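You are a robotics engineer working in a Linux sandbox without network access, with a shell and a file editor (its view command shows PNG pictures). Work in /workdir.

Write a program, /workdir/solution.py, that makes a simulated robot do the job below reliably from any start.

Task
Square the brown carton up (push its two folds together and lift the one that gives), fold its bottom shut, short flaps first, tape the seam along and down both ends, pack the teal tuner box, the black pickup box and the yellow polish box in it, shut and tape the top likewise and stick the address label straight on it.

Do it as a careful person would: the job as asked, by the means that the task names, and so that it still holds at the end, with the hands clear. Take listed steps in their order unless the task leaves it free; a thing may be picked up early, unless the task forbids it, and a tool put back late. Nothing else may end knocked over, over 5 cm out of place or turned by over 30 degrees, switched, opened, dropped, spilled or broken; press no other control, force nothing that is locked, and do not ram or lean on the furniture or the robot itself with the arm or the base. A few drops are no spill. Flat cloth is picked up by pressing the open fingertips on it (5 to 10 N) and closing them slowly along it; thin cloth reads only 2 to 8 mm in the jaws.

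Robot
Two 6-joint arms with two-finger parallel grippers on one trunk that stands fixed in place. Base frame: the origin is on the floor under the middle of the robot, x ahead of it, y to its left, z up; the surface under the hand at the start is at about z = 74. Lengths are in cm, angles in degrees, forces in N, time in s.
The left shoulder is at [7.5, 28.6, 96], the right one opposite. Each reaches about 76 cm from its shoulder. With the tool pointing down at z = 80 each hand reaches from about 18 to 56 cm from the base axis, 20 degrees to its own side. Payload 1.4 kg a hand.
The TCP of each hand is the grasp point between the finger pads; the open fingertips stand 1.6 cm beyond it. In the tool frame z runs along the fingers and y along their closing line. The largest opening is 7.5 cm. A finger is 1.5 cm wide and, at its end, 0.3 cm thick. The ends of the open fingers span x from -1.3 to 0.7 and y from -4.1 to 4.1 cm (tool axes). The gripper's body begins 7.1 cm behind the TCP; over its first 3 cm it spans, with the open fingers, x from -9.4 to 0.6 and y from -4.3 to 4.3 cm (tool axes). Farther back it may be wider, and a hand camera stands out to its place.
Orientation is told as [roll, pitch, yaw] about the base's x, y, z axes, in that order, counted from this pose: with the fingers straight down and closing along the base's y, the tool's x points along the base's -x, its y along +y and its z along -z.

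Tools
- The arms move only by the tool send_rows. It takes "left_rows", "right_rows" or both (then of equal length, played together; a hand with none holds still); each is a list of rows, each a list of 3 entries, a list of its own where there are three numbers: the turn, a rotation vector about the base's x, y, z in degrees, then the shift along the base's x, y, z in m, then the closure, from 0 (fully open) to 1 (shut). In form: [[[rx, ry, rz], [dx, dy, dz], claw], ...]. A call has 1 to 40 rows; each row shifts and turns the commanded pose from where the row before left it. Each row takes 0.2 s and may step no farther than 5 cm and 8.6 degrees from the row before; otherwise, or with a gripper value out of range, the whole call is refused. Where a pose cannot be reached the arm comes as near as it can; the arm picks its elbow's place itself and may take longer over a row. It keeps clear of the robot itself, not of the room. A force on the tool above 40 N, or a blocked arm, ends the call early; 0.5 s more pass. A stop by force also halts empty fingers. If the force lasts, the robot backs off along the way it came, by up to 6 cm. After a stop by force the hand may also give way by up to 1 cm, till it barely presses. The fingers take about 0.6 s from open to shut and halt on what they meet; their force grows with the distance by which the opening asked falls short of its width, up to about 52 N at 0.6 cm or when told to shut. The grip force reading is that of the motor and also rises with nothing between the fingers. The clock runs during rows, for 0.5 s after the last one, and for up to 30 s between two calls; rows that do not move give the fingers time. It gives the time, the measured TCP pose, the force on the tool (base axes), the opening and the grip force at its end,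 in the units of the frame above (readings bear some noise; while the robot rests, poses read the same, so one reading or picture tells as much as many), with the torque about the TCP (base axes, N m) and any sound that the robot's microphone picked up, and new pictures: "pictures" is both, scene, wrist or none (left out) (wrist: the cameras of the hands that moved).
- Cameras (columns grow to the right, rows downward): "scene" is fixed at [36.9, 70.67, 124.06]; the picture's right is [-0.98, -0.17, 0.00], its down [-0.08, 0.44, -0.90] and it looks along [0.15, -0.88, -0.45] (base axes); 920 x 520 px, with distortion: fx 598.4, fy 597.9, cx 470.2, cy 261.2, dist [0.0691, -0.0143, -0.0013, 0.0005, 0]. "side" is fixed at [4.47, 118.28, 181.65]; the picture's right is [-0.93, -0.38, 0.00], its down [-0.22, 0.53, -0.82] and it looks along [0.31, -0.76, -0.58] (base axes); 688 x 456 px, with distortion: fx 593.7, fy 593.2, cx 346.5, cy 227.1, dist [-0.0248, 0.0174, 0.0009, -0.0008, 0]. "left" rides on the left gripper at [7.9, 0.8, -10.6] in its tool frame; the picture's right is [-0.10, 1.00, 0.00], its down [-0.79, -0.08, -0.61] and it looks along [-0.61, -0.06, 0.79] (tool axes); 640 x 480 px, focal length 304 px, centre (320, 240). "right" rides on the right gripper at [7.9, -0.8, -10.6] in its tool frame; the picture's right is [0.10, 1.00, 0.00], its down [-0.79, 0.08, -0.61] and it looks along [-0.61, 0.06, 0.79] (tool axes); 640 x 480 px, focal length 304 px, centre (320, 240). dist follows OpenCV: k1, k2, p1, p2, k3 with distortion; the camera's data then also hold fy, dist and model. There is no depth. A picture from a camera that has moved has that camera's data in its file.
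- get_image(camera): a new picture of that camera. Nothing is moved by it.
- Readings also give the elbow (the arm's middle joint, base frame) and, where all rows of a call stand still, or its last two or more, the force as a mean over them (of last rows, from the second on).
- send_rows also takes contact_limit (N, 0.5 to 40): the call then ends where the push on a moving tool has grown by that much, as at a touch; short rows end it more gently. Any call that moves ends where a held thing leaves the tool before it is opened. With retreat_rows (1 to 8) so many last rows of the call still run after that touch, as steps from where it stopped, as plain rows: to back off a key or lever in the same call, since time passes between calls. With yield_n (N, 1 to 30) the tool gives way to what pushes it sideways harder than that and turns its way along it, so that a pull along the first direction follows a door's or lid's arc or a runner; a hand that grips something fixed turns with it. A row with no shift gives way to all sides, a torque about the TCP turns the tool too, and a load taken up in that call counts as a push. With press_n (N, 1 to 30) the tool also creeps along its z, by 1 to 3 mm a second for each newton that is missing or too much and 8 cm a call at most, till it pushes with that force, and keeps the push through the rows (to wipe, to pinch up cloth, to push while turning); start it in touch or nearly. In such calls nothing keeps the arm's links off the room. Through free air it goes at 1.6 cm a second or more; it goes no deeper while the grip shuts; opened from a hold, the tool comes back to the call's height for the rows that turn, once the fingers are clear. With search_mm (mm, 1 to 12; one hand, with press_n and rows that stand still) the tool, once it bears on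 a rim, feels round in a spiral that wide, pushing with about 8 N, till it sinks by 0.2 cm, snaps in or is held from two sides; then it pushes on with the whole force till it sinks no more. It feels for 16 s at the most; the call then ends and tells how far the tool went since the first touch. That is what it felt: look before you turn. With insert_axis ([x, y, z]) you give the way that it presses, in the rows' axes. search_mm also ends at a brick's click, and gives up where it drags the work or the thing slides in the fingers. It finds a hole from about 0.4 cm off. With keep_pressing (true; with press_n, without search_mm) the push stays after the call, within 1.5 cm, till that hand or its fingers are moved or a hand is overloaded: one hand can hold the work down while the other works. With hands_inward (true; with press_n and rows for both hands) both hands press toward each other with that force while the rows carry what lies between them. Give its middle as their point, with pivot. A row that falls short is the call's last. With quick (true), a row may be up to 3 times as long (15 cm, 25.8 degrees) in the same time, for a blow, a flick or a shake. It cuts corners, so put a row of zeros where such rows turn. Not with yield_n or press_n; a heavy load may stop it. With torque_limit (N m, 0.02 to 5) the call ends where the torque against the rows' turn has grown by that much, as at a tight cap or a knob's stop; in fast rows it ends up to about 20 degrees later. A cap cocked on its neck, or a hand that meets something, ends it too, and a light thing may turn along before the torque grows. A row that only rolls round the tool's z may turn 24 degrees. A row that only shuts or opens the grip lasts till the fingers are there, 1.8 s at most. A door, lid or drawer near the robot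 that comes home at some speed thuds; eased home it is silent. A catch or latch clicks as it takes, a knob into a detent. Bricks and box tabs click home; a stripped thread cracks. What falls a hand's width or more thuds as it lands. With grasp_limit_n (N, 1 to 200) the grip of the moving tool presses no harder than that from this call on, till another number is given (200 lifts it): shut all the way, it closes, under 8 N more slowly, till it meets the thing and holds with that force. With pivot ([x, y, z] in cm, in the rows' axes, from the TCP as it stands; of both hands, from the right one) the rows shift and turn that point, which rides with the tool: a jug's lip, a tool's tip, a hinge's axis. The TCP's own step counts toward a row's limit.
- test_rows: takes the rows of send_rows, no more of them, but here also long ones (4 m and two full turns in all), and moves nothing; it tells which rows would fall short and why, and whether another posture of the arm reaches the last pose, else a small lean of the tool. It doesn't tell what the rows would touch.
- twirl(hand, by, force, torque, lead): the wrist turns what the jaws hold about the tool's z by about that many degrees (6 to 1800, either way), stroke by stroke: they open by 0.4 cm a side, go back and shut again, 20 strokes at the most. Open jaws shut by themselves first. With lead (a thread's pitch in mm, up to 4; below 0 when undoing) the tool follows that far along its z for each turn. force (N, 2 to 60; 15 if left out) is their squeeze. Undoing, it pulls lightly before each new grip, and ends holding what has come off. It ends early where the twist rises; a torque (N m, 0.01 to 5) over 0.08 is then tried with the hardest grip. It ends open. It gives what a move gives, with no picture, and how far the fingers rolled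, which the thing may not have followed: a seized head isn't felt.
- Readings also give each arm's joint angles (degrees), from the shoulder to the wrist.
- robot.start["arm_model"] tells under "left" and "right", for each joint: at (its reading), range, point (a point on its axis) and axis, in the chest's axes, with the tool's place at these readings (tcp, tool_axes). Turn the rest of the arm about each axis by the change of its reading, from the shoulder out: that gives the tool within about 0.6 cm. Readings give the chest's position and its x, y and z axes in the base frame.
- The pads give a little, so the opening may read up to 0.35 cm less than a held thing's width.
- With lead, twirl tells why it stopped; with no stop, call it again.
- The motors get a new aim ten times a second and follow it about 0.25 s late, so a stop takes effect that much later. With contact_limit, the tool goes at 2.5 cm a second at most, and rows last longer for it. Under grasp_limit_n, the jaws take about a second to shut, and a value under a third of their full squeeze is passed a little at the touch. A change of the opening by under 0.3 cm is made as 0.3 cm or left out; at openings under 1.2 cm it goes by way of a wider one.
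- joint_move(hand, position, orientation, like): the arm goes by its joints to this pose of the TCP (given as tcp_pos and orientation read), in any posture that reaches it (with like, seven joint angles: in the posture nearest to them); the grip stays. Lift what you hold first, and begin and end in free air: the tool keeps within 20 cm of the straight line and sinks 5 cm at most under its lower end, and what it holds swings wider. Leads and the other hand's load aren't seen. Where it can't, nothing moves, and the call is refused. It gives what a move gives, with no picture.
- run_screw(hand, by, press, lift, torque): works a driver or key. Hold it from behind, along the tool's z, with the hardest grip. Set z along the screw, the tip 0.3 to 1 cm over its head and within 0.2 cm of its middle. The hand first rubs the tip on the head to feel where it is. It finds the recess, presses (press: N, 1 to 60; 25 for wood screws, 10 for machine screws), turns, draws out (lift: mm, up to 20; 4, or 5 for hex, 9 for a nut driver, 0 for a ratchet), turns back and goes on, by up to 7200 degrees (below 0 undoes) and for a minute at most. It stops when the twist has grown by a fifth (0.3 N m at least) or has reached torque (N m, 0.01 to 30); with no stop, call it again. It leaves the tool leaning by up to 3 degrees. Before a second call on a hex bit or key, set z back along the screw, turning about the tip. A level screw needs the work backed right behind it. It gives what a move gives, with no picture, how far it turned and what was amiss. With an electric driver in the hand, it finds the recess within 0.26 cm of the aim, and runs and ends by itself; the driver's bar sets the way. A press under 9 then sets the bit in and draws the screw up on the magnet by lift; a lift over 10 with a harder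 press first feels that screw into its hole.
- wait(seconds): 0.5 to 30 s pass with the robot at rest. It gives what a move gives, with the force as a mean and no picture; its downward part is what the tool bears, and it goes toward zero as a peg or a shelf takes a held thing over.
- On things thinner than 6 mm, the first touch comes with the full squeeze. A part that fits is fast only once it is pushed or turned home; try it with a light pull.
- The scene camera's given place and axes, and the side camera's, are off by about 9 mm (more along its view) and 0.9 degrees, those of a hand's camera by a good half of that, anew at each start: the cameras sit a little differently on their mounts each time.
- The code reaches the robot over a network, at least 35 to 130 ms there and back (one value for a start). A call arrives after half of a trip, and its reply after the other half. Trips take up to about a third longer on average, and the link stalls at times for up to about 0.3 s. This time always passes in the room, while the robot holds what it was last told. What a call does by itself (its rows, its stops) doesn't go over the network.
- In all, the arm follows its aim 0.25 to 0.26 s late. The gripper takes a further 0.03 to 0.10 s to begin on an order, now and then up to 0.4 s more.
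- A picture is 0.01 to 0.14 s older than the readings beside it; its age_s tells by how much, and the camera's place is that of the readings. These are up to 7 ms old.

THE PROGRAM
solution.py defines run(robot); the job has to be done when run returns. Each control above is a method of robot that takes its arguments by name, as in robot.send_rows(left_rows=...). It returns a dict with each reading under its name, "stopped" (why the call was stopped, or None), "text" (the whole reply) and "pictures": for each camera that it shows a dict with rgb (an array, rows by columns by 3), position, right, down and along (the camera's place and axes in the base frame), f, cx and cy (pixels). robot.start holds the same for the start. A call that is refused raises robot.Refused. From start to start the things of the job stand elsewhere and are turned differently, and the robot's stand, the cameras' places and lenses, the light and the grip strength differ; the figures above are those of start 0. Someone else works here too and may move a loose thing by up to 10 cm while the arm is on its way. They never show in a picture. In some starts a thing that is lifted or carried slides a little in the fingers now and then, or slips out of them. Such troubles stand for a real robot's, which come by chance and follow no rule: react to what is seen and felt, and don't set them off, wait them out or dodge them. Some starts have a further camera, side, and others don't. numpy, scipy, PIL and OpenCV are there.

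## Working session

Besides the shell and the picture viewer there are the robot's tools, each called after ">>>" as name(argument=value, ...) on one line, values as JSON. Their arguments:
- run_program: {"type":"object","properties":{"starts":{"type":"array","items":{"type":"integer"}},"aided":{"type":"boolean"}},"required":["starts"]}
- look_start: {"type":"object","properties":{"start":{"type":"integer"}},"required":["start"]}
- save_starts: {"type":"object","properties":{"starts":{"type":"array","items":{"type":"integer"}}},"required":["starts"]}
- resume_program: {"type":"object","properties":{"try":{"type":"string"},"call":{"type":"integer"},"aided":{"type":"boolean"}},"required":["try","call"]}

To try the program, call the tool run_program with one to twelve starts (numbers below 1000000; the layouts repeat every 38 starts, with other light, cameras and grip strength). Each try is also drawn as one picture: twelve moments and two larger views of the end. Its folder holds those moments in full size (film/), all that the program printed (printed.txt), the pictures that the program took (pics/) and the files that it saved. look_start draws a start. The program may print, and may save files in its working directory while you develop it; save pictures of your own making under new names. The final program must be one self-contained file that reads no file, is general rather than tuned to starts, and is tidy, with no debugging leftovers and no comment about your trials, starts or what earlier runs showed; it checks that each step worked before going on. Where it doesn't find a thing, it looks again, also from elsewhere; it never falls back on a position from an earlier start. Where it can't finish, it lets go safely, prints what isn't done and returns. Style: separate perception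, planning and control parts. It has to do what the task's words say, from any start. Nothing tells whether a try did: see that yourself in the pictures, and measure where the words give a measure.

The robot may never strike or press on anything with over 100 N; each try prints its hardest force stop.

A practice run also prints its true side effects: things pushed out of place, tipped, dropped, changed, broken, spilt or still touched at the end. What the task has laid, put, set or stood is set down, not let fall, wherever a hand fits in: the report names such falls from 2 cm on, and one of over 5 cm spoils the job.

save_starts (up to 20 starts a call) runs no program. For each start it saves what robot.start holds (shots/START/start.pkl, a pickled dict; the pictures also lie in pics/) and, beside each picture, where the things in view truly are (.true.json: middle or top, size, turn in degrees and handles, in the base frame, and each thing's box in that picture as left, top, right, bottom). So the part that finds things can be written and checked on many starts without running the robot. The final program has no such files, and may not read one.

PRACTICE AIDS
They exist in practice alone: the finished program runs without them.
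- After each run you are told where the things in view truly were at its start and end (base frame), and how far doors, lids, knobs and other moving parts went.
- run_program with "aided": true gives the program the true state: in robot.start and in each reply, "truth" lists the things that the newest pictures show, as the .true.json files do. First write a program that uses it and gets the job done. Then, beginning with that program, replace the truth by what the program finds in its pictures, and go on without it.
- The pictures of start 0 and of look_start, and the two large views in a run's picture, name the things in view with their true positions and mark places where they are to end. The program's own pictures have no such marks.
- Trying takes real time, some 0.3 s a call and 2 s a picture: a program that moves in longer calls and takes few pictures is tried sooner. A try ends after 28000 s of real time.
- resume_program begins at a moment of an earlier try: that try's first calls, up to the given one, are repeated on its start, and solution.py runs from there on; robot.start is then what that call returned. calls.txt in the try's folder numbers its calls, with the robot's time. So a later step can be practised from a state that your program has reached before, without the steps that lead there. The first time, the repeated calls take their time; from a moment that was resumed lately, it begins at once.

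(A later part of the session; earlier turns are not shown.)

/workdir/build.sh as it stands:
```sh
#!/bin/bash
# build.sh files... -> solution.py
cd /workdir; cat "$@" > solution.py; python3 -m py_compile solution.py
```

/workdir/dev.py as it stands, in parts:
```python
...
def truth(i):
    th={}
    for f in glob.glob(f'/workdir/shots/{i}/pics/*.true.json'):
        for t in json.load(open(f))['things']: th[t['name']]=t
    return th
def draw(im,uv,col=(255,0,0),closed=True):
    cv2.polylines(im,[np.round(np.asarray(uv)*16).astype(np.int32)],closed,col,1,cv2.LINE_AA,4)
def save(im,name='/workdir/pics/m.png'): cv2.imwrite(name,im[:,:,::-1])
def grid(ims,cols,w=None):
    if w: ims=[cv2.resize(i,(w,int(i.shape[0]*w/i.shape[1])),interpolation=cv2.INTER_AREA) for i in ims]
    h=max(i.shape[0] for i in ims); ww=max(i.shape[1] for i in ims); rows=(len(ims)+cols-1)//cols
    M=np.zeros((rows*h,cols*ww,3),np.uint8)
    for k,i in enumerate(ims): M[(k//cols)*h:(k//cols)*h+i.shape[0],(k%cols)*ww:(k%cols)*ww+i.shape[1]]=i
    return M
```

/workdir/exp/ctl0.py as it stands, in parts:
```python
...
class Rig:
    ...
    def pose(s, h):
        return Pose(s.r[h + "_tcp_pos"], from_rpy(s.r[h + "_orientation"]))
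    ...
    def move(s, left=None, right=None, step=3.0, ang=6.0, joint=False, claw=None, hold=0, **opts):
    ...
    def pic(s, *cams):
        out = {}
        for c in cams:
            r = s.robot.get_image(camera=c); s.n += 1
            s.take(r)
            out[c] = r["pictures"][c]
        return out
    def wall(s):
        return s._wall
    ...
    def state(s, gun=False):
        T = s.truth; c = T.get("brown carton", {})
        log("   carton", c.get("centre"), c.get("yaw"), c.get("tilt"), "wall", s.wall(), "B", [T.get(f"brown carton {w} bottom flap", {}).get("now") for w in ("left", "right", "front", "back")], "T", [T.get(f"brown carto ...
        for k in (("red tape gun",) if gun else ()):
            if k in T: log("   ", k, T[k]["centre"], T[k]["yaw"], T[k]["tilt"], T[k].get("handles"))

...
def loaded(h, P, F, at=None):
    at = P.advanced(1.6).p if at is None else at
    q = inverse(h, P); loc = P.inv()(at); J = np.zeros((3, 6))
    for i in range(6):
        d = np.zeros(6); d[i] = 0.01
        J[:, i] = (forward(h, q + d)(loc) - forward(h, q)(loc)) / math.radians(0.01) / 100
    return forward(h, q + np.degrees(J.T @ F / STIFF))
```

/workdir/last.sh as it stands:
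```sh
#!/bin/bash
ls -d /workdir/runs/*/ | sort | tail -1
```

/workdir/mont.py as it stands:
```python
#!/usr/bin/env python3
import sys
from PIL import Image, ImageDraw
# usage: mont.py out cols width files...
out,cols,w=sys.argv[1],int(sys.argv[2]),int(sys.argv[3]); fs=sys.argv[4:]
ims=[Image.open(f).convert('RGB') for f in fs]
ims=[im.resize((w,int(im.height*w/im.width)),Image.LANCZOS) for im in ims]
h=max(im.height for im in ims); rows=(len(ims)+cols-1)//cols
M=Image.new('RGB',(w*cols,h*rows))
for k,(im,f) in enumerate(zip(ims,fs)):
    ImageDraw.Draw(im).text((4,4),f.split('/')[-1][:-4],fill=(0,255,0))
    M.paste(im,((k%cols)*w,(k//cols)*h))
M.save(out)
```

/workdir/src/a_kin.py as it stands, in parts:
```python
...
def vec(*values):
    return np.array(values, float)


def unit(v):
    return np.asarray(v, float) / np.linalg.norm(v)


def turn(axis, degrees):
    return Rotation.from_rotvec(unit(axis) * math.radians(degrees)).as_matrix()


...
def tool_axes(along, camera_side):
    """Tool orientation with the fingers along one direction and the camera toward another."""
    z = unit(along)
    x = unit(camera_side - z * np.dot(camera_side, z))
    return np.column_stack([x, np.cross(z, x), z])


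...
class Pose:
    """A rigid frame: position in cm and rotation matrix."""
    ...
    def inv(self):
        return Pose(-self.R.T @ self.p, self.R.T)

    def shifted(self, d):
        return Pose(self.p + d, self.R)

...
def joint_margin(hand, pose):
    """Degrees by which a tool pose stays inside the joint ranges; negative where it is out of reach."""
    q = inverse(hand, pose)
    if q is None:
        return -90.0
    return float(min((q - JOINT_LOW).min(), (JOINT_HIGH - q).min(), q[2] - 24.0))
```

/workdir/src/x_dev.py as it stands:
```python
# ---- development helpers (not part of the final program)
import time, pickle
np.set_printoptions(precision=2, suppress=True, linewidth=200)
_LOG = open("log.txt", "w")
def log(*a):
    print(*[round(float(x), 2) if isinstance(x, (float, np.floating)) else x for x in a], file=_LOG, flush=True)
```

>>> resume_program(try="runs/017_start35", call=22, aided=true)

```text
start 35: the program ran to its end; ended at 122 s after 16 calls; force stops 0; side effects: post gun is still touched; picture: runs/018_start35/film.png
truly, at the start (base frame, cm): brown carton middle [46.5, 5.5, 74.2], turned -90.0 degrees; teal tuner box middle [42.6, -37.8, 76.0], turned 83.0 degrees; brown carton inside top [42.0, 5.5, 82.3], turned -90.0 degrees; black pickup box middle [34.5, -32.0, 75.7], turned -90.0 degrees; yellow polish box middle [48.4, -27.3, 75.7], turned 3.0 degrees; address label middle [63.5, -33.0, 81.5], turned -90.0 degrees; brown carton front bottom flap middle [37.4, 5.5, 74.2], turned to 0.0 degrees (shut 90.0, open 0.0); brown carton left bottom flap middle [37.8, 8.5, 74.8], turned to 0.0 degrees (shut 90.0, open 0.0); brown carton back bottom flap middle [37.4, -10.5, 75.1], turned to 0.0 degrees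 (shut 90.0, open 0.0); brown carton left wall middle [46.5, 8.5, 74.8], turned to 2.0 degrees (shut 90.0, open 0.0); brown carton back wall middle [46.5, -10.5, 75.1], turned to 178.0 degrees (shut 90.0, open 0.0); brown carton back top flap middle [55.6, -10.5, 75.1], turned to 0.0 degrees (shut 90.0, open 0.0); brown carton left top flap middle [55.2, 8.5, 74.8], turned to 0.0 degrees (shut 90.0, open 0.0); brown carton front top flap middle [55.6, 5.5, 74.2], turned to 0.0 degrees (shut 90.0, open 0.0); red tape gun middle [48.9, 27.2, 76.9], turned 5.0 degrees; label feeder middle [66.1, -33.0, 77.7], turned -90.0 degrees
truly, at the end (base frame, cm): brown carton middle [46.4, -6.3, 74.2], turned -90.0 degrees; teal tuner box middle [42.6, -37.8, 76.0], turned 83.0 degrees; brown carton inside top [41.9, -6.3, 82.3], turned -90.0 degrees; black pickup box middle [34.5, -32.0, 75.7], turned -90.0 degrees; yellow polish box middle [48.4, -27.3, 75.7], turned 4.0 degrees; address label middle [63.5, -33.0, 81.5], turned -90.0 degrees; brown carton back wall middle [46.4, -17.7, 85.7], turned to 135.9 degrees (shut 90.0, open 0.0); red tape gun middle [48.8, 29.2, 76.9], turned 7.0 degrees; brown carton back top flap middle [55.5, -17.8, 85.7], turned to 0.0 degrees (shut 90.0, open 0.0); brown carton back bottom flap middle [37.3, -17.7, 85.7], turned to 0.0 degrees (shut 90.0, open 0.0); brown carton right wall middle [46.4, -23.2, 79.8], turned to 44.1 degrees (shut 90.0, open 0.0); brown carton right top flap middle [55.1, -23.1, 79.8], turned to -0.0 degrees (shut 90.0, open 0.0); brown carton right bottom flap middle [37.6, -23.1, 79.8], turned to -0.0 degrees (shut 90.0, open 0.0); brown carton left wall middle [46.4, -0.9, 80.1], turned to 44.1 degrees (shut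 90.0, open 0.0); brown carton left top flap middle [55.2, -0.9, 80.1], turned to 0.0 degrees (shut 90.0, open 0.0); brown carton left bottom flap middle [37.7, -0.9, 80.1], turned to 0.0 degrees (shut 90.0, open 0.0)
truly, parts that move: brown carton front bottom flap turns from 90 (shut) to 0 (open) degrees: 0 at the start, 0 to 0 on the way, 0 at the end; brown carton left bottom flap turns from 90 (shut) to 0 (open) degrees: 0 at the start, 0 to 0 on the way, 0 at the end; brown carton back bottom flap turns from 90 (shut) to 0 (open) degrees: 0 at the start, 0 to 0 on the way, 0 at the end; brown carton left wall turns from 90 (shut) to 0 (open) degrees: 2 at the start, 2 to 96.7 on the way, 44.1 at the end; brown carton back wall turns from 90 (shut) to 0 (open) degrees: 178 at the start, 83.3 to 178 on the way, 135.9 at the end; brown carton back top flap turns from 90 (shut) to 0 (open) degrees: 0 at the start, 0 to 0 on the way, 0 at the end; brown carton left top flap turns from 90 (shut) to 0 (open) degrees: 0 at the start, 0 to 0 on the way, 0 at the end; brown carton front top flap turns from 90 (shut) to 0 (open) degrees: 0 at the start, 0 to 0 on the way, 0 at the end
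```

```bash
cd /workdir; cut -c1-150 $(./last.sh)/log.txt | sed 's/B \[.*//' | tail -60
```

```text
[0.8, 3.4, -1.1] [-0.5, -2.3, 8.5]
   carton [46.4, -6.7, 74.8] -91.0 3 wall 94.6 
[-0.9, 2.1, -0.5] [-0.8, -1.1, 9.0]
   carton [46.3, -6.9, 74.9] -91.0 4 wall 96.0 
[0.7, 1.3, -0.1] [0.9, -1.0, 8.5]
   carton [46.3, -7.0, 74.9] -91.0 4 wall 96.7 
#4 t92.8  l at [46.64  6.33 76.86] [-45.  -0.   0.] err [ 0.04  0.02 -0.27] [ 0.5 -0.4  0. ] F [4.0, -0.8, -2.4] gap 0.0 
   carton [46.3, -7.0, 74.2] -91.0 0 wall 92.7 
#5 t94.0  l at [46.63  8.31 76.87] [-45.  -0.  -0.] err [ 0.03  0.   -0.26] [ 0.4 -0.4  0. ] F [3.6, -1.2, -1.0] gap 0.0 
   carton [46.3, -7.0, 74.2] -91.0 0 wall 92.7 
#6 t95.3  l at [46.59 10.24 76.88] [-45.  -0.   0.] err [-0.01 -0.07 -0.25] [ 0.4 -0.3  0. ] F [1.6, -1.5, -0.3] gap 0.0 
   carton [46.3, -7.0, 74.2] -91.0 0 wall 92.8 
#7 t96.4  l at [46.63 12.23 76.86] [-45.  -0.   0.] err [ 0.03 -0.08 -0.27] [ 0.4 -0.3  0. ] F [0.3, -1.3, -0.5] gap 0.0 
   carton [46.3, -7.0, 74.2] -91.0 0 wall 92.8 
#8 t97.6  l at [46.7  14.35 76.94] [-44.  -0.  -0.] err [ 0.1   0.04 -0.19] [ 0.5 -0.5  0. ] F [-2.1, -0.2, -0.2] gap 0.0 
   carton [46.3, -7.0, 74.2] -91.0 0 wall 92.8 
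#9 t98.8  l at [46.68 16.34 76.97] [-44.  -1.   0.] err [ 0.08  0.03 -0.16] [ 0.5 -0.6  0. ] F [-2.9, -0.8, 1.0] gap 0.0 
   carton [46.3, -7.0, 74.2] -91.0 0 wall 92.8 
#10 t100.0  l at [46.68 18.24 77.28] [-45.  -1.  -0.] err [ 0.08 -0.07  0.15] [-0.  -0.6 -0.1] F [-4.3, -0.8, 1.1] gap 0.0 
   carton [46.3, -7.0, 74.2] -91.0 0 wall 92.8 
#11 t100.9  r at [ 46.58 -18.85  95.86] [34.  0. -0.] err [-0.03  0.08  0.01] [ 0.6  0.4 -0.5] F [-2.8, 0.2, -1.5] gap 0.0 
   carton [46.4, -6.3, 74.2] -90.0 0 wall 44.1 
   carton [46.4, -6.3, 74.2] -90.0 0 wall 44.1 
```

```bash
cd /workdir
python3 - <<'EOF'
exec(open('dev.py').read())
T=truth(35); print(list(T.keys())); print(T['red tape gun']); print(T['teal tuner box']); print(T['address label'])
ims=[]
S=3.2
for i in range(38):
    T=truth(i); im=np.full((int(70*S),int(110*S),3),255,np.uint8)
    def px(p): p=np.asarray(p); return np.stack([(55-p[...,1])*S,(85-p[...,0])*S],-1)
    def rect(c,yaw,x0,x1,y0,y1,col):
        P=Pose(c,turn(Z,yaw)); draw(im,px(P([[x0,y0,0],[x1,y0,0],[x1,y1,0],[x0,y1,0]])),col)
    for n,t in T.items():
        if n.startswith('brown carton ') or 'centre' not in t or 'size' not in t: continue
        c,y,s=t['centre'],t.get('yaw',0),t['size']
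        if n=='brown carton':
            rect(c,y,-11,27,-13.1,13.1,(160,100,0)); rect(c,y,-11,27,-5,5,(160,100,0))
        elif n=='red tape gun':
            rect(c,y,-15.35,-3.2,-2.75,-.65,(255,0,0)); P=Pose(c,turn(Z,y)); a=np.linspace(0,6.3,30)
            draw(im,px(P(np.c_[3.7+5.4*np.cos(a),.9+5.4*np.sin(a),0*a])),(255,0,0)); draw(im,px(P(np.c_[14.15+1.2*np.cos(a),-5.05+1.2*np.sin(a),0*a])),(255,0,0))
        else:
            col={'teal':(0,150,150),'blac':(0,0,0),'yell':(200,180,0),'addr':(0,0,255),'labe':(90,90,90)}.get(n[:4],(180,180,180))
            rect(c,y,-s[0]/2,s[0]/2,-s[1]/2,s[1]/2,col)
    for s in (1,-1): cv2.circle(im,tuple(int(v) for v in px([16,30*s])),2,(0,0,0),-1)
    cv2.putText(im,str(i),(2,14),0,.5,(0,0,0)); im[-1]=0; im[:,-1]=0
    ims.append(im)
save(grid(ims,5)[:, :])
EOF
```

```text
['brown carton', 'teal tuner box', 'brown carton inside', 'black pickup box', 'yellow polish box', 'address label', 'brown carton front bottom flap', 'brown carton left bottom flap', 'brown carton back bottom flap', 'brown carton left wall', 'brown carton back wall', 'brown carton back top flap', 'brown carton left top flap', 'brown carton front top flap', 'red tape gun', 'label feeder']
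{'name': 'red tape gun', 'centre': [48.9, 27.2, 76.9], 'size': [30.7, 12.5, 5.8], 'yaw': 5.0, 'tilt': 0, 'foot_top_z': [74.0, 79.8], 'handles': [[39.7, 24.7, 76.9]], 'box': [484, 150, 582, 314]}
{'name': 'teal tuner box', 'centre': [42.6, -37.8, 76.0], 'size': [11.0, 5.5, 4.0], 'yaw': 83.0, 'tilt': 0, 'foot_top_z': [74.0, 78.0], 'box': [0, 231, 91, 282]}
{'name': 'address label', 'centre': [63.5, -33.0, 81.5], 'size': [7.6, 11.4, 0.0], 'yaw': -90.0, 'tilt': 0, 'foot_top_z': [81.4, 81.6], 'box': [82, 353, 123, 389]}
```

View /workdir/pics/m.png

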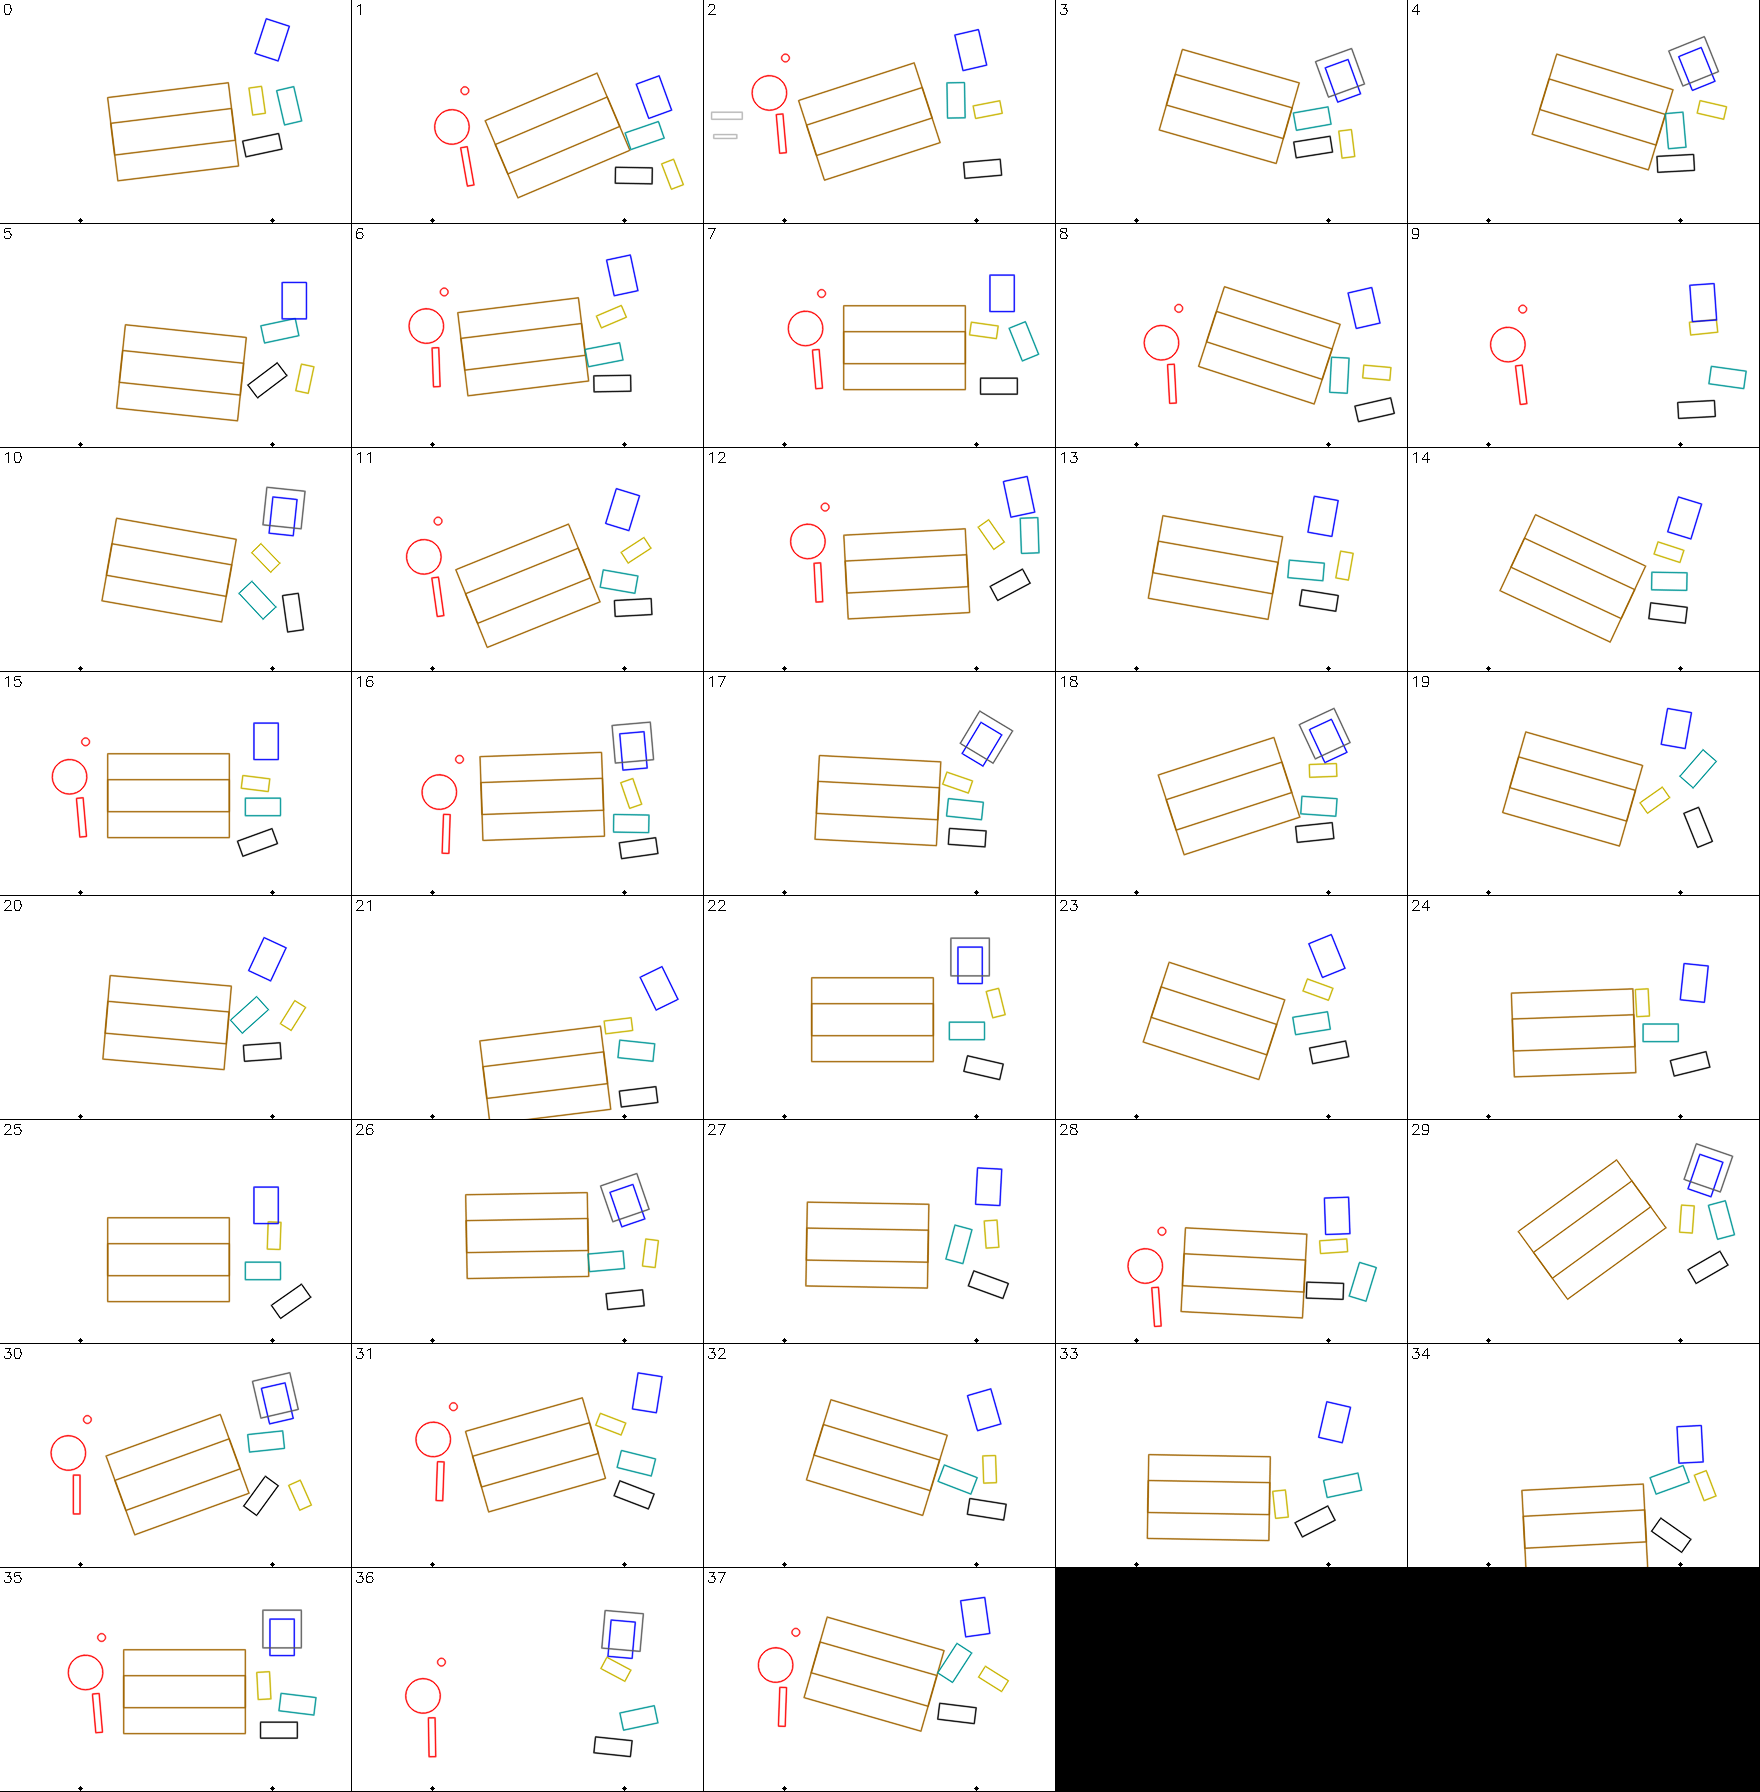

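```bash
cd /workdir; cat > exp/e11.py <<'EOF'
def run(robot):
    g = Rig(robot)
    def frame():
        c = g.truth["brown carton"]; return Pose(c["centre"][:2] + [74.0], turn(Z, c["yaw"]))
    C = frame(); ex, ey = C.R[:, 0], C.R[:, 1]
    RT = vec(0, -3.75, 1.6)
    def tip(p, lean=0, off=vec(0, 0, 1.6)):
        R = turn(ey, lean) @ tool_axes(-Z, -ey)
        return Pose(p - R @ off, R)
    LL, RL = -30, 18
    g.move(left=tip(C(-13, 0, 10), LL), right=tip(C(29, 0, 10), RL, RT), claw={"left": 1, "right": 0}, joint=True)
    g.move(left=tip(C(-12.3, 0, 1.5), LL), right=tip(C(28.2, 0, 2), RL, RT))
    def arc(ph, s, rl, r=16, F=0, deep=0.0):
        a = math.radians(ph)
        p = C(11 + s + r * math.cos(a) + 0.1, 0, 0.35 + r * math.sin(a))
        return loaded("right", tip(p, rl, RT - Z * deep), unit(C(-11 + s, 0, 0) - p) * F, at=p)
    for zt in (0.9, 1.15, 0.65):
        log("==", zt)
        C = frame()
        g.move(left=tip(C(-12.0, 0, 0.9), LL), right=tip(C(28.0, 0, zt), RL, RT), step=0.4)
        g.move(left=tip(C(-10.7, 0, 0.8), LL), step=0.3)
        g.move(left=loaded("left", tip(C(-10.7, 0, 0.6), LL), -Z * 8), step=0.3)
        dz = 0
        for x in (27.8, 27.4, 27.0):
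            dz -= 0.8 * (C.inv()(g.pose("right")(RT))[2] - zt)
            g.move(right=tip(C(x, 0, zt + dz), RL, RT), step=0.3)
        p = C(27, 0, zt + dz)
        g.move(right=loaded("right", tip(p, RL, RT), -ex * 8, p), step=0.3, ang=1)
        p = g.pose("right")(RT) + Z * 2.5
        g.move(right=loaded("right", tip(p, RL, RT), -ex * 10, p), step=0.4, ang=1); g.pic("right"); g.state()
        for F in (18, 26):
            r = g.move(right=loaded("right", tip(p, RL, RT), -ex * F, p), step=0.4, ang=1.5, hold=1, pictures="wrist"); g.state()
        if g.wall() > 5: break
        g.move(right=loaded("right", tip(p, RL, RT), -ex * 4, p), step=0.8); g.move(right=tip(p - Z * 2.5 + ex, RL, RT), step=0.6)
        g.pic("left")
    C = Pose(frame().p, C.R)
    for ph, F in [(22, 18), (34, 12), (48, 6), (62, 3)]:
        g.move(right=arc(ph, 0, 18, 16, F, deep=0.2 + ph / 200), step=0.8, pictures="wrist"); g.state()
    g.move(left=tip(C(-11.3, 0, 2.5), -33), step=0.8)
    for ph, s, ll, rl, deep in [(75, 3, -35, 12, 0.8), (88, 6, -40, 2, 1.2), (100, 8, -45, -8, 1.5)]:
        g.move(left=tip(C(-11.3 + s + 2.5 / math.tan(math.radians(ph)), 0, 2.5), ll), right=arc(ph, s, rl, 16, 2, deep), step=1.0, pictures="wrist"); g.state()
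    g.move(left=tip(C(-10, 0, 7), -45), step=2)
    g.move(left=tip(C(-22, 0, 20), -20), step=3)
    for ph in (112, 125, 135, 142):
        g.move(right=arc(ph, 8, -8, 15.8, 0, 1.5), step=1.0, pictures="wrist"); g.state()
    g.move(right=[arc(ph, 8, -8, 15.8, 0, 1.5) for ph in (130, 115, 100, 90)], step=1.5, pictures="scene"); g.state()
    g.move(right=g.cmd["right"].shifted(Z * 6 + ex), pictures="scene"); g.state()
EOF
./build.sh src/a_kin.py src/x_dev.py exp/ctl0.py exp/e11.py
```

```text
(no output)
```

>>> run_program(starts=[35], aided=true)

```text
start 35: the program crashed; ended at 27 s after 19 calls; force stops 0; side effects: post carton right is still touched; post carton back is still touched; post carton left is still touched; picture: runs/019_start35/film.png
truly, at the start (base frame, cm): brown carton middle [46.5, 5.5, 74.2], turned -90.0 degrees; teal tuner box middle [42.6, -37.8, 76.0], turned 83.0 degrees; brown carton inside top [42.0, 5.5, 82.3], turned -90.0 degrees; black pickup box middle [34.5, -32.0, 75.7], turned -90.0 degrees; yellow polish box middle [48.4, -27.3, 75.7], turned 3.0 degrees; address label middle [63.5, -33.0, 81.5], turned -90.0 degrees; brown carton front bottom flap middle [37.4, 5.5, 74.2], turned to 0.0 degrees (shut 90.0, open 0.0); brown carton left bottom flap middle [37.8, 8.5, 74.8], turned to 0.0 degrees (shut 90.0, open 0.0); brown carton back bottom flap middle [37.4, -10.5, 75.1], turned to 0.0 degrees (shut 90.0, open 0.0); brown carton left wall middle [46.5, 8.5, 74.8], turned to 2.0 degrees (shut 90.0, open 0.0); brown carton back wall middle [46.5, -10.5, 75.1], turned to 178.0 degrees (shut 90.0, open 0.0); brown carton back top flap middle [55.6, -10.5, 75.1], turned to 0.0 degrees (shut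 90.0, open 0.0); brown carton left top flap middle [55.2, 8.5, 74.8], turned to 0.0 degrees (shut 90.0, open 0.0); brown carton front top flap middle [55.6, 5.5, 74.2], turned to 0.0 degrees (shut 90.0, open 0.0); red tape gun middle [48.9, 27.2, 76.9], turned 5.0 degrees; label feeder middle [66.1, -33.0, 77.7], turned -90.0 degrees
truly, at the end (base frame, cm): brown carton middle [46.5, 4.8, 75.1], turned -89.0 degrees; teal tuner box middle [42.6, -37.8, 76.0], turned 83.0 degrees; brown carton inside top [42.0, 4.1, 83.2], turned -89.0 degrees; black pickup box middle [34.5, -32.0, 75.7], turned -90.0 degrees; yellow polish box middle [48.4, -27.3, 75.7], turned 3.0 degrees; address label middle [63.5, -33.0, 81.5], turned -90.0 degrees; brown carton back wall middle [46.6, -1.5, 90.2], turned to 108.5 degrees (shut 90.0, open 0.0); brown carton left wall middle [46.4, 12.8, 83.6], turned to 71.5 degrees (shut 90.0, open 0.0); brown carton right wall middle [46.7, -9.5, 81.6], turned to 71.5 degrees (shut 90.0, open 0.0); brown carton left top flap middle [55.1, 12.9, 83.6], turned to 0.0 degrees (shut 90.0, open 0.0); brown carton left bottom flap middle [37.6, 12.7, 83.6], turned to 0.0 degrees (shut 90.0, open 0.0); brown carton back bottom flap middle [37.5, -1.6, 90.2], turned to 0.0 degrees (shut 90.0, open 0.0); brown carton back top flap middle [55.7, -1.4, 90.2], turned to 0.0 degrees (shut 90.0, open 0.0); red tape gun middle [48.8, 27.4, 76.9], turned 6.0 degrees; brown carton right bottom flap middle [38.0, -9.6, 81.6], turned to -0.0 degrees (shut 90.0, open 0.0); brown carton right top flap middle [55.4, -9.3, 81.6], turned to -0.0 degrees (shut 90.0, open 0.0)
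truly, parts that move: brown carton front bottom flap turns from 90 (shut) to 0 (open) degrees: 0 at the start, 0 to 0 on the way, -0 at the end; brown carton left bottom flap turns from 90 (shut) to 0 (open) degrees: 0 at the start, 0 to 0 on the way, 0 at the end; brown carton back bottom flap turns from 90 (shut) to 0 (open) degrees: 0 at the start, 0 to 0 on the way, 0 at the end; brown carton left wall turns from 90 (shut) to 0 (open) degrees: 2 at the start, 2 to 71.5 on the way, 71.5 at the end; brown carton back wall turns from 90 (shut) to 0 (open) degrees: 178 at the start, 108.5 to 178 on the way, 108.5 at the end; brown carton back top flap turns from 90 (shut) to 0 (open) degrees: 0 at the start, 0 to 0 on the way, 0 at the end; brown carton left top flap turns from 90 (shut) to 0 (open) degrees: 0 at the start, 0 to 0 on the way, 0 at the end; brown carton front top flap turns from 90 (shut) to 0 (open) degrees: 0 at the start, 0 to 0 on the way, 0 at the end
Traceback (most recent call last):
  File "solution.py", line 304, in run
    g.move(left=tip(C(-11.3 + s + 2.5 / math.tan(math.radians(ph)), 0, 2.5), ll), right=arc(ph, s, rl, 16, 2, deep), step=1.0, pictures="wrist"); g.state()
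                                                                                        ~~~^^^^^^^^^^^^^^^^^^^^^^^^
  File "solution.py", line 279, in arc
    return loaded("right", tip(p, rl, RT - Z * deep), unit(C(-11 + s, 0, 0) - p) * F, at=p)
  File "solution.py", line 262, in loaded
    J[:, i] = (forward(h, q + d)(loc) - forward(h, q)(loc)) / math.radians(0.01) / 100
                          ~~^~~
TypeError: unsupported operand type(s) for +: 'NoneType' and 'float'
```

```bash
cd /workdir; cut -c1-150 $(./last.sh)/log.txt | sed 's/B \[.*//' | grep -B1 -E "carton|==|!!" | grep -v '^--'| tail -60
```

```text
#2 t4.0  r at [ 46.44 -19.67  78.88] [18. -0.  0.] err [-0.06 -0.04  0.2 ] [-0.3 -0.2  0.3] F [-2.5, -0.8, 1.0] gap 7.49 
== 0.9
#10 t15.3  r at [ 46.58 -16.9   80.14] [19.  0.  0.] err [-0.09 -2.16 -1.  ] [-6.1 -0.4  0.7] F [1.0, -7.7, -0.6] gap 7.49 
   carton [46.5, 6.2, 74.9] -90.0 4 wall 2.0 
#12 t17.3  r at [ 46.65 -16.44  80.49] [20.  0.  0.] err [ 0.07 -3.7  -1.59] [-11.3  -1.1   0.7] F [2.9, -12.1, 0.5] gap 7.49 
   carton [46.6, 6.5, 75.0] -89.0 4 wall 2.0 
#13 t19.3  r at [ 46.55 -15.77  80.72] [22.  0. -0.] err [ 0.12 -4.9  -2.48] [-15.3  -1.6   0.5] F [0.1, -17.6, 1.5] gap 7.51 
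   carton [46.5, 6.9, 74.2] -89.0 0 wall 11.9 
#14 t20.3  r at [ 46.49 -15.16  82.84] [20. -0.  0.] err [ 0.04 -3.71 -1.47] [-10.7  -1.1   0.7] F [6.4, -13.2, 2.6] gap 7.49 
   carton [46.5, 6.9, 74.2] -89.0 0 wall 20.4 
#15 t21.4  r at [ 46.46 -14.01  85.54] [19. -0.  1.] err [-0.07 -2.63 -0.94] [-7.4 -0.6  0.7] F [-0.1, -8.5, 1.6] gap 7.49 
   carton [46.5, 6.8, 74.2] -90.0 0 wall 30.8 
#16 t22.8  r at [ 46.45 -11.86  88.43] [18. -0.  0.] err [-0.1  -1.57 -0.39] [-4.2 -0.3  0.2] F [-3.8, -5.8, 0.6] gap 7.49 
   carton [46.5, 6.8, 74.2] -90.0 0 wall 44.5 
#17 t24.1  r at [46.45 -9.03 90.69] [17.  0.  0.] err [-0.09 -1.22 -0.1 ] [-3.  -0.   0.2] F [-7.0, -6.0, 2.3] gap 7.49 
   carton [46.5, 6.7, 74.2] -89.0 0 wall 58.0 
#19 t26.9  r at [46.44 -8.45 91.46] [11.  0.  0.] err [-0.1  -1.07  0.07] [-2.2  0.   0.2] F [-6.2, -5.5, 0.8] gap 7.49 
   carton [46.5, 4.8, 75.1] -89.0 5 wall 71.5 
```

```bash
cd /workdir; ls runs/005_start35/pics/*.png runs/004_start35/pics/*.png | tr '\n' ' '; ls pics; python3 mont.py pics/m.png 3 640 $(ls runs/005_start35/pics/*_left.png | tail -6)
```

```text
runs/004_start35/pics/000_left.png runs/004_start35/pics/000_right.png runs/004_start35/pics/000_scene.png runs/004_start35/pics/000_side.png runs/004_start35/pics/001_left.png runs/004_start35/pics/002_left.png runs/004_start35/pics/004_left.png runs/004_start35/pics/006_left.png runs/004_start35/pics/008_left.png runs/004_start35/pics/010_left.png runs/004_start35/pics/012_left.png runs/004_start35/pics/013_left.png runs/004_start35/pics/017_right.png runs/004_start35/pics/018_right.png runs/004_start35/pics/020_right.png runs/005_start35/pics/000_left.png runs/005_start35/pics/000_right.png runs/005_start35/pics/000_scene.png runs/005_start35/pics/000_side.png runs/005_start35/pics/002_left.png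 runs/005_start35/pics/002_right.png runs/005_start35/pics/002_scene.png runs/005_start35/pics/009_left.png runs/005_start35/pics/009_right.png runs/005_start35/pics/009_scene.png runs/005_start35/pics/013_scene.png runs/005_start35/pics/014_left.png runs/005_start35/pics/015_right.png runs/005_start35/pics/016_scene.png runs/005_start35/pics/017_scene.png runs/005_start35/pics/018_scene.png runs/005_start35/pics/019_scene.png runs/005_start35/pics/020_scene.png runs/005_start35/pics/021_scene.png runs/005_start35/pics/022_scene.png runs/005_start35/pics/023_left.png runs/005_start35/pics/024_right.png runs/005_start35/pics/025_side.png m.png
m_scene0.png
m_scene1.png
m_scene2.png
m_side0.png
m_side1.png
m_side2.png
```

View /workdir/pics/m.png

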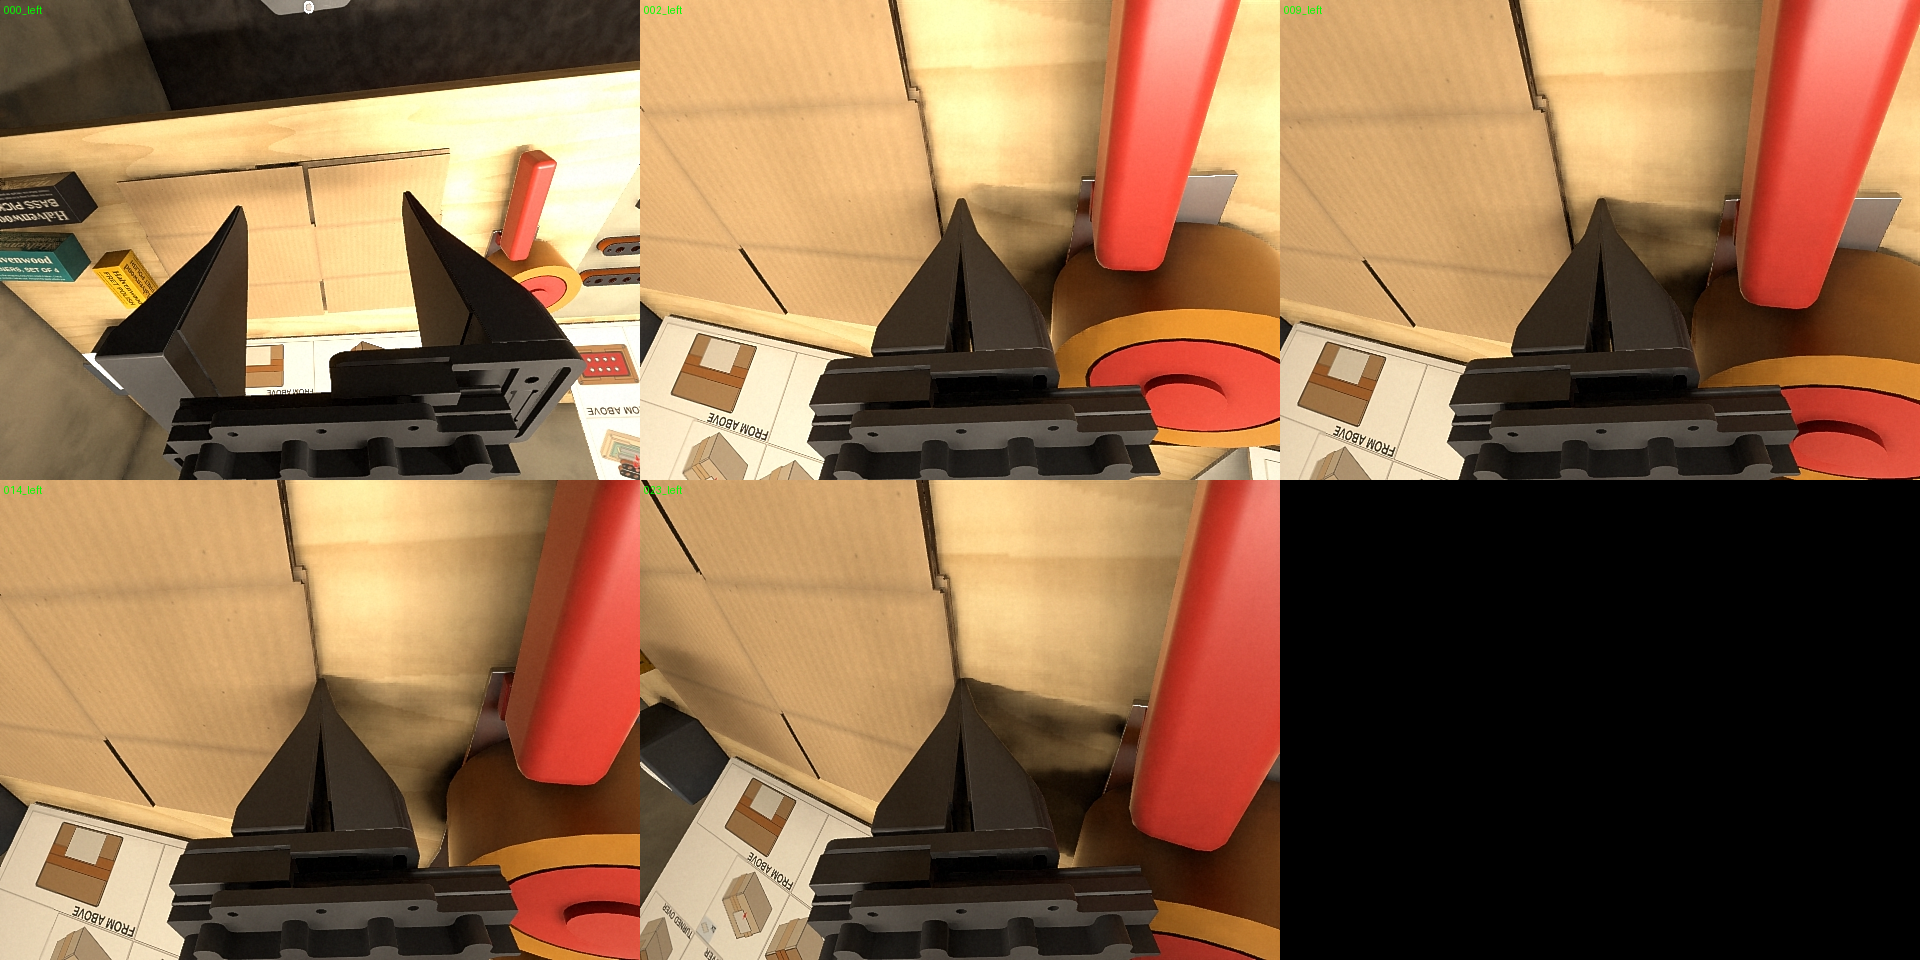

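```bash
cd /workdir; python3 mont.py pics/m.png 3 600 runs/004_start35/pics/00[2468]_left.png runs/004_start35/pics/01[02]_left.png
```

```text
(no output)
```

View /workdir/pics/m.png

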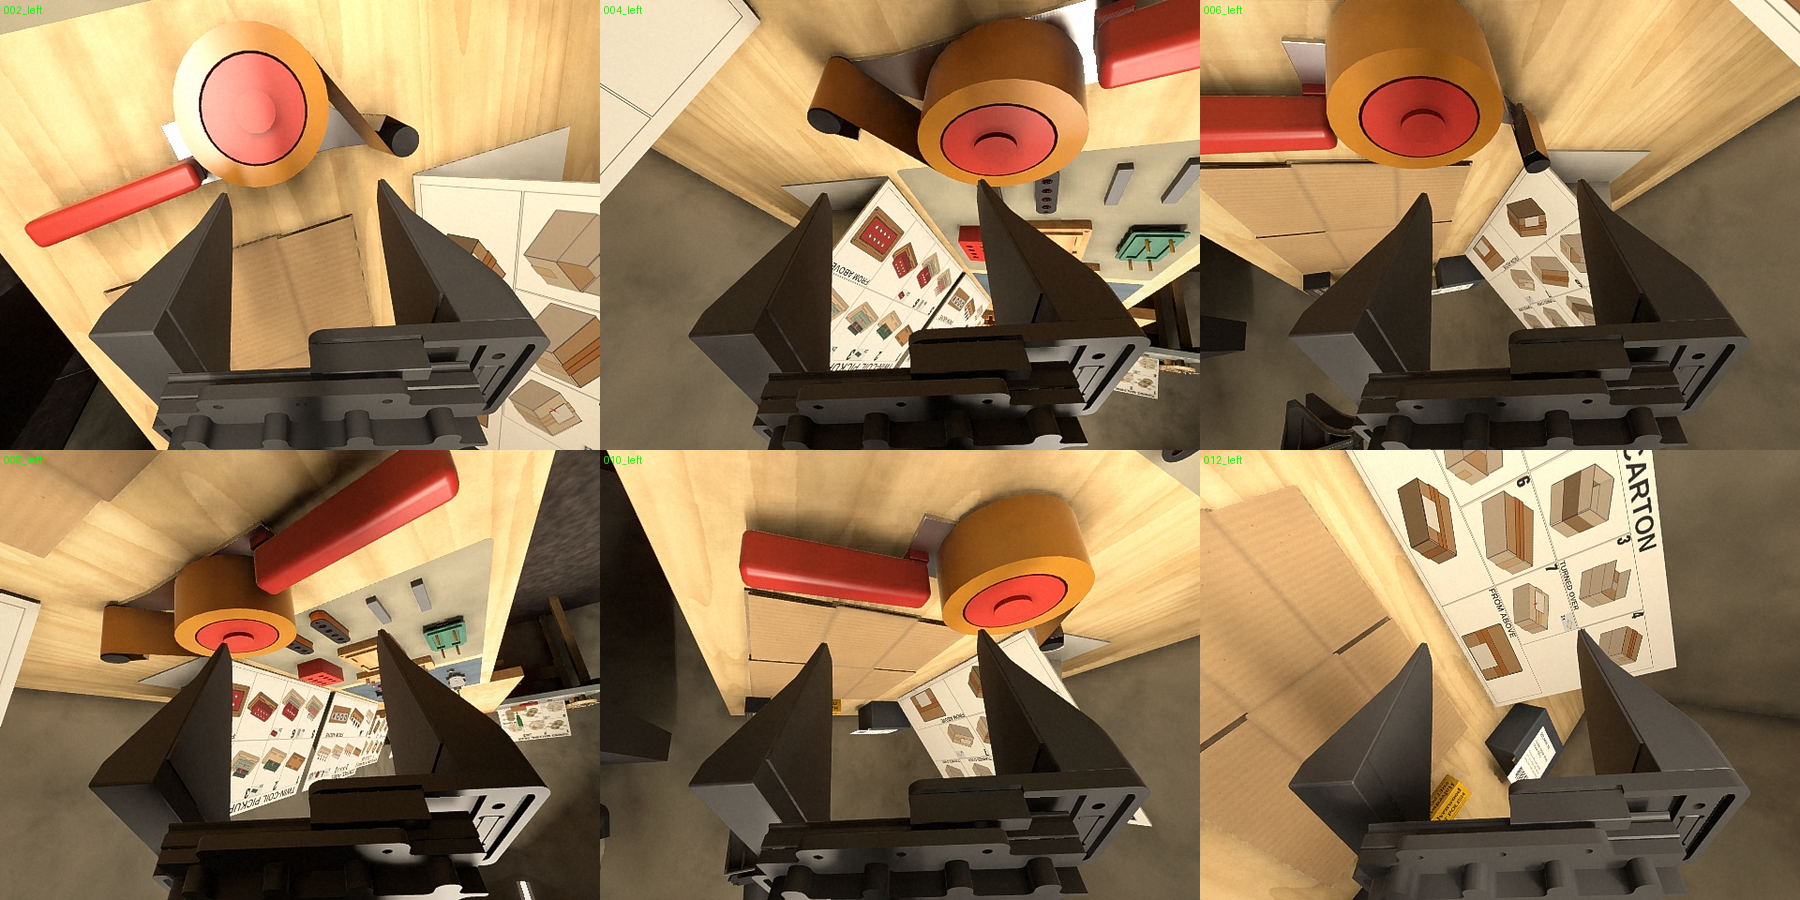

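```bash
cd /workdir; cat > exp/gunsearch.py <<'EOF'
exec(open('/workdir/dev.py').read())
ROLLER=vec(14.15,-5.05,0)
def grasp(flip,al,xg):
    z=vec(math.sin(math.radians(al)),0,-math.cos(math.radians(al)))
    return Pose((xg,-1.7,0),tool_axes(z, X if flip else -X))
def gun_at(p,e,h):
    a=math.radians(h); hd=e*math.cos(a)+Z*math.sin(a); zg=np.cross(Z,e); R=np.column_stack([-hd,np.cross(zg,-hd),zg])
    return Pose(p-R@ROLLER,R)
def path(c,psi,top,h0=85):
    e=turn(Z,psi)@X; c=vec(*c,top); L=12.5
    return [gun_at(c-e*(L+3)-Z*5,e,h0),gun_at(c-e*L-Z*5,e,h0),gun_at(c-e*L+Z*1.2,e,h0),gun_at(c+Z*1.2,e,55),gun_at(c+e*L+Z*1.2,e,35),gun_at(c+e*L-Z*5,e,35),gun_at(c+e*L-Z*5,e,62)]
res=[]
guns=[Pose((36,22,76.9),turn(Z,5)),Pose((52,22,76.9),turn(Z,-2)),Pose((52,33,76.9),turn(Z,10)),Pose((40,34,76.9),turn(Z,0))]
for hand in ('left','right'):
  for flip in (0,1):
    for al in (-45,-30,-15,0,15,30,45,55):
        G=grasp(flip,al,-6)
        pick=min(joint_margin('left',g@G) for g in guns)
        best=[]
        for psi in range(0,360,15):
            for c in ((42,-6),(42,0),(42,6),(48,0)):
                m=min(joint_margin(hand,P@G) for top in (92.3,84.5) for P in path(c,psi,top))
                best.append((round(m),psi,c))
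        best.sort(reverse=True)
        print(hand,'flip' if flip else 'nat',al,'pick',round(pick),best[:3])
EOF
python3 exp/gunsearch.py
```

```text
left nat -45 pick -90 [(-44, 60, (42, 0)), (-47, 60, (48, 0)), (-49, 60, (42, 6))]
left nat -30 pick -90 [(-44, 75, (48, 0)), (-45, 60, (42, -6)), (-47, 60, (42, 0))]
left nat -15 pick 11 [(-43, 90, (48, 0)), (-45, 0, (42, -6)), (-46, 90, (42, 0))]
left nat 0 pick 38 [(-57, 120, (42, 6)), (-57, 105, (48, 0)), (-57, 105, (42, 6))]
left nat 15 pick 34 [(-24, 90, (42, -6)), (-28, 90, (42, 0)), (-31, 90, (42, 6))]
left nat 30 pick 21 [(-17, 105, (42, 6)), (-26, 90, (42, 0)), (-29, 90, (48, 0))]
left nat 45 pick 9 [(-40, 90, (42, 6)), (-47, 75, (42, 0)), (-48, 75, (48, 0))]
left nat 55 pick 1 [(-53, 60, (42, 0)), (-60, 75, (42, 6)), (-61, 60, (42, 6))]
left flip -45 pick -90 [(-39, 60, (48, 0)), (-43, 45, (42, -6)), (-45, 60, (42, -6))]
left flip -30 pick -58 [(-22, 60, (48, 0)), (-25, 45, (42, -6)), (-27, 60, (42, -6))]
left flip -15 pick -57 [(3, 60, (48, 0)), (2, 45, (42, -6)), (0, 45, (48, 0))]
left flip 0 pick -56 [(31, 45, (48, 0)), (30, 30, (42, -6)), (29, 45, (42, 0))]
left flip 15 pick -55 [(39, 60, (42, -6)), (38, 60, (48, 0)), (37, 60, (42, 0))]
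left flip 30 pick -55 [(28, 75, (42, 6)), (28, 60, (48, 0)), (27, 60, (42, 0))]
left flip 45 pick -55 [(-90, 345, (48, 0)), (-90, 345, (42, 6)), (-90, 345, (42, 0))]
left flip 55 pick -56 [(-90, 345, (48, 0)), (-90, 345, (42, 6)), (-90, 345, (42, 0))]
right nat -45 pick -90 [(-44, 135, (48, 0)), (-45, 135, (42, 0)), (-50, 150, (42, 6))]
right nat -30 pick -90 [(-44, 150, (42, 0)), (-44, 135, (42, -6)), (-45, 150, (42, 6))]
right nat -15 pick 11 [(-42, 165, (42, 0)), (-45, 165, (48, 0)), (-45, 90, (42, 6))]
right nat 0 pick 38 [(-57, 195, (42, 0)), (-57, 180, (42, 6)), (-57, 180, (42, 0))]
right nat 15 pick 34 [(-20, 180, (42, 0)), (-24, 180, (42, 6)), (-27, 165, (42, -6))]
right nat 30 pick 21 [(-26, 165, (42, -6)), (-30, 165, (42, 0)), (-33, 165, (42, 6))]
right nat 45 pick 9 [(-49, 150, (42, -6)), (-51, 150, (42, 0)), (-54, 150, (42, 6))]
right nat 55 pick 1 [(-52, 135, (42, -6)), (-55, 150, (42, -6)), (-57, 135, (48, 0))]
right flip -45 pick -90 [(-39, 135, (48, 0)), (-43, 135, (42, 6)), (-43, 120, (48, 0))]
right flip -30 pick -58 [(-22, 135, (48, 0)), (-25, 135, (42, 6)), (-25, 120, (48, 0))]
right flip -15 pick -57 [(2, 135, (42, 6)), (1, 135, (48, 0)), (1, 120, (48, 0))]
right flip 0 pick -56 [(32, 120, (48, 0)), (30, 120, (42, 6)), (29, 135, (42, 6))]
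right flip 15 pick -55 [(41, 135, (48, 0)), (39, 150, (42, 6)), (34, 135, (42, -6))]
right flip 30 pick -55 [(29, 150, (42, -6)), (25, 150, (42, 0)), (25, 135, (42, 0))]
right flip 45 pick -55 [(13, 135, (42, -6)), (-90, 345, (48, 0)), (-90, 345, (42, 6))]
right flip 55 pick -56 [(-90, 345, (48, 0)), (-90, 345, (42, 6)), (-90, 345, (42, 0))]
```

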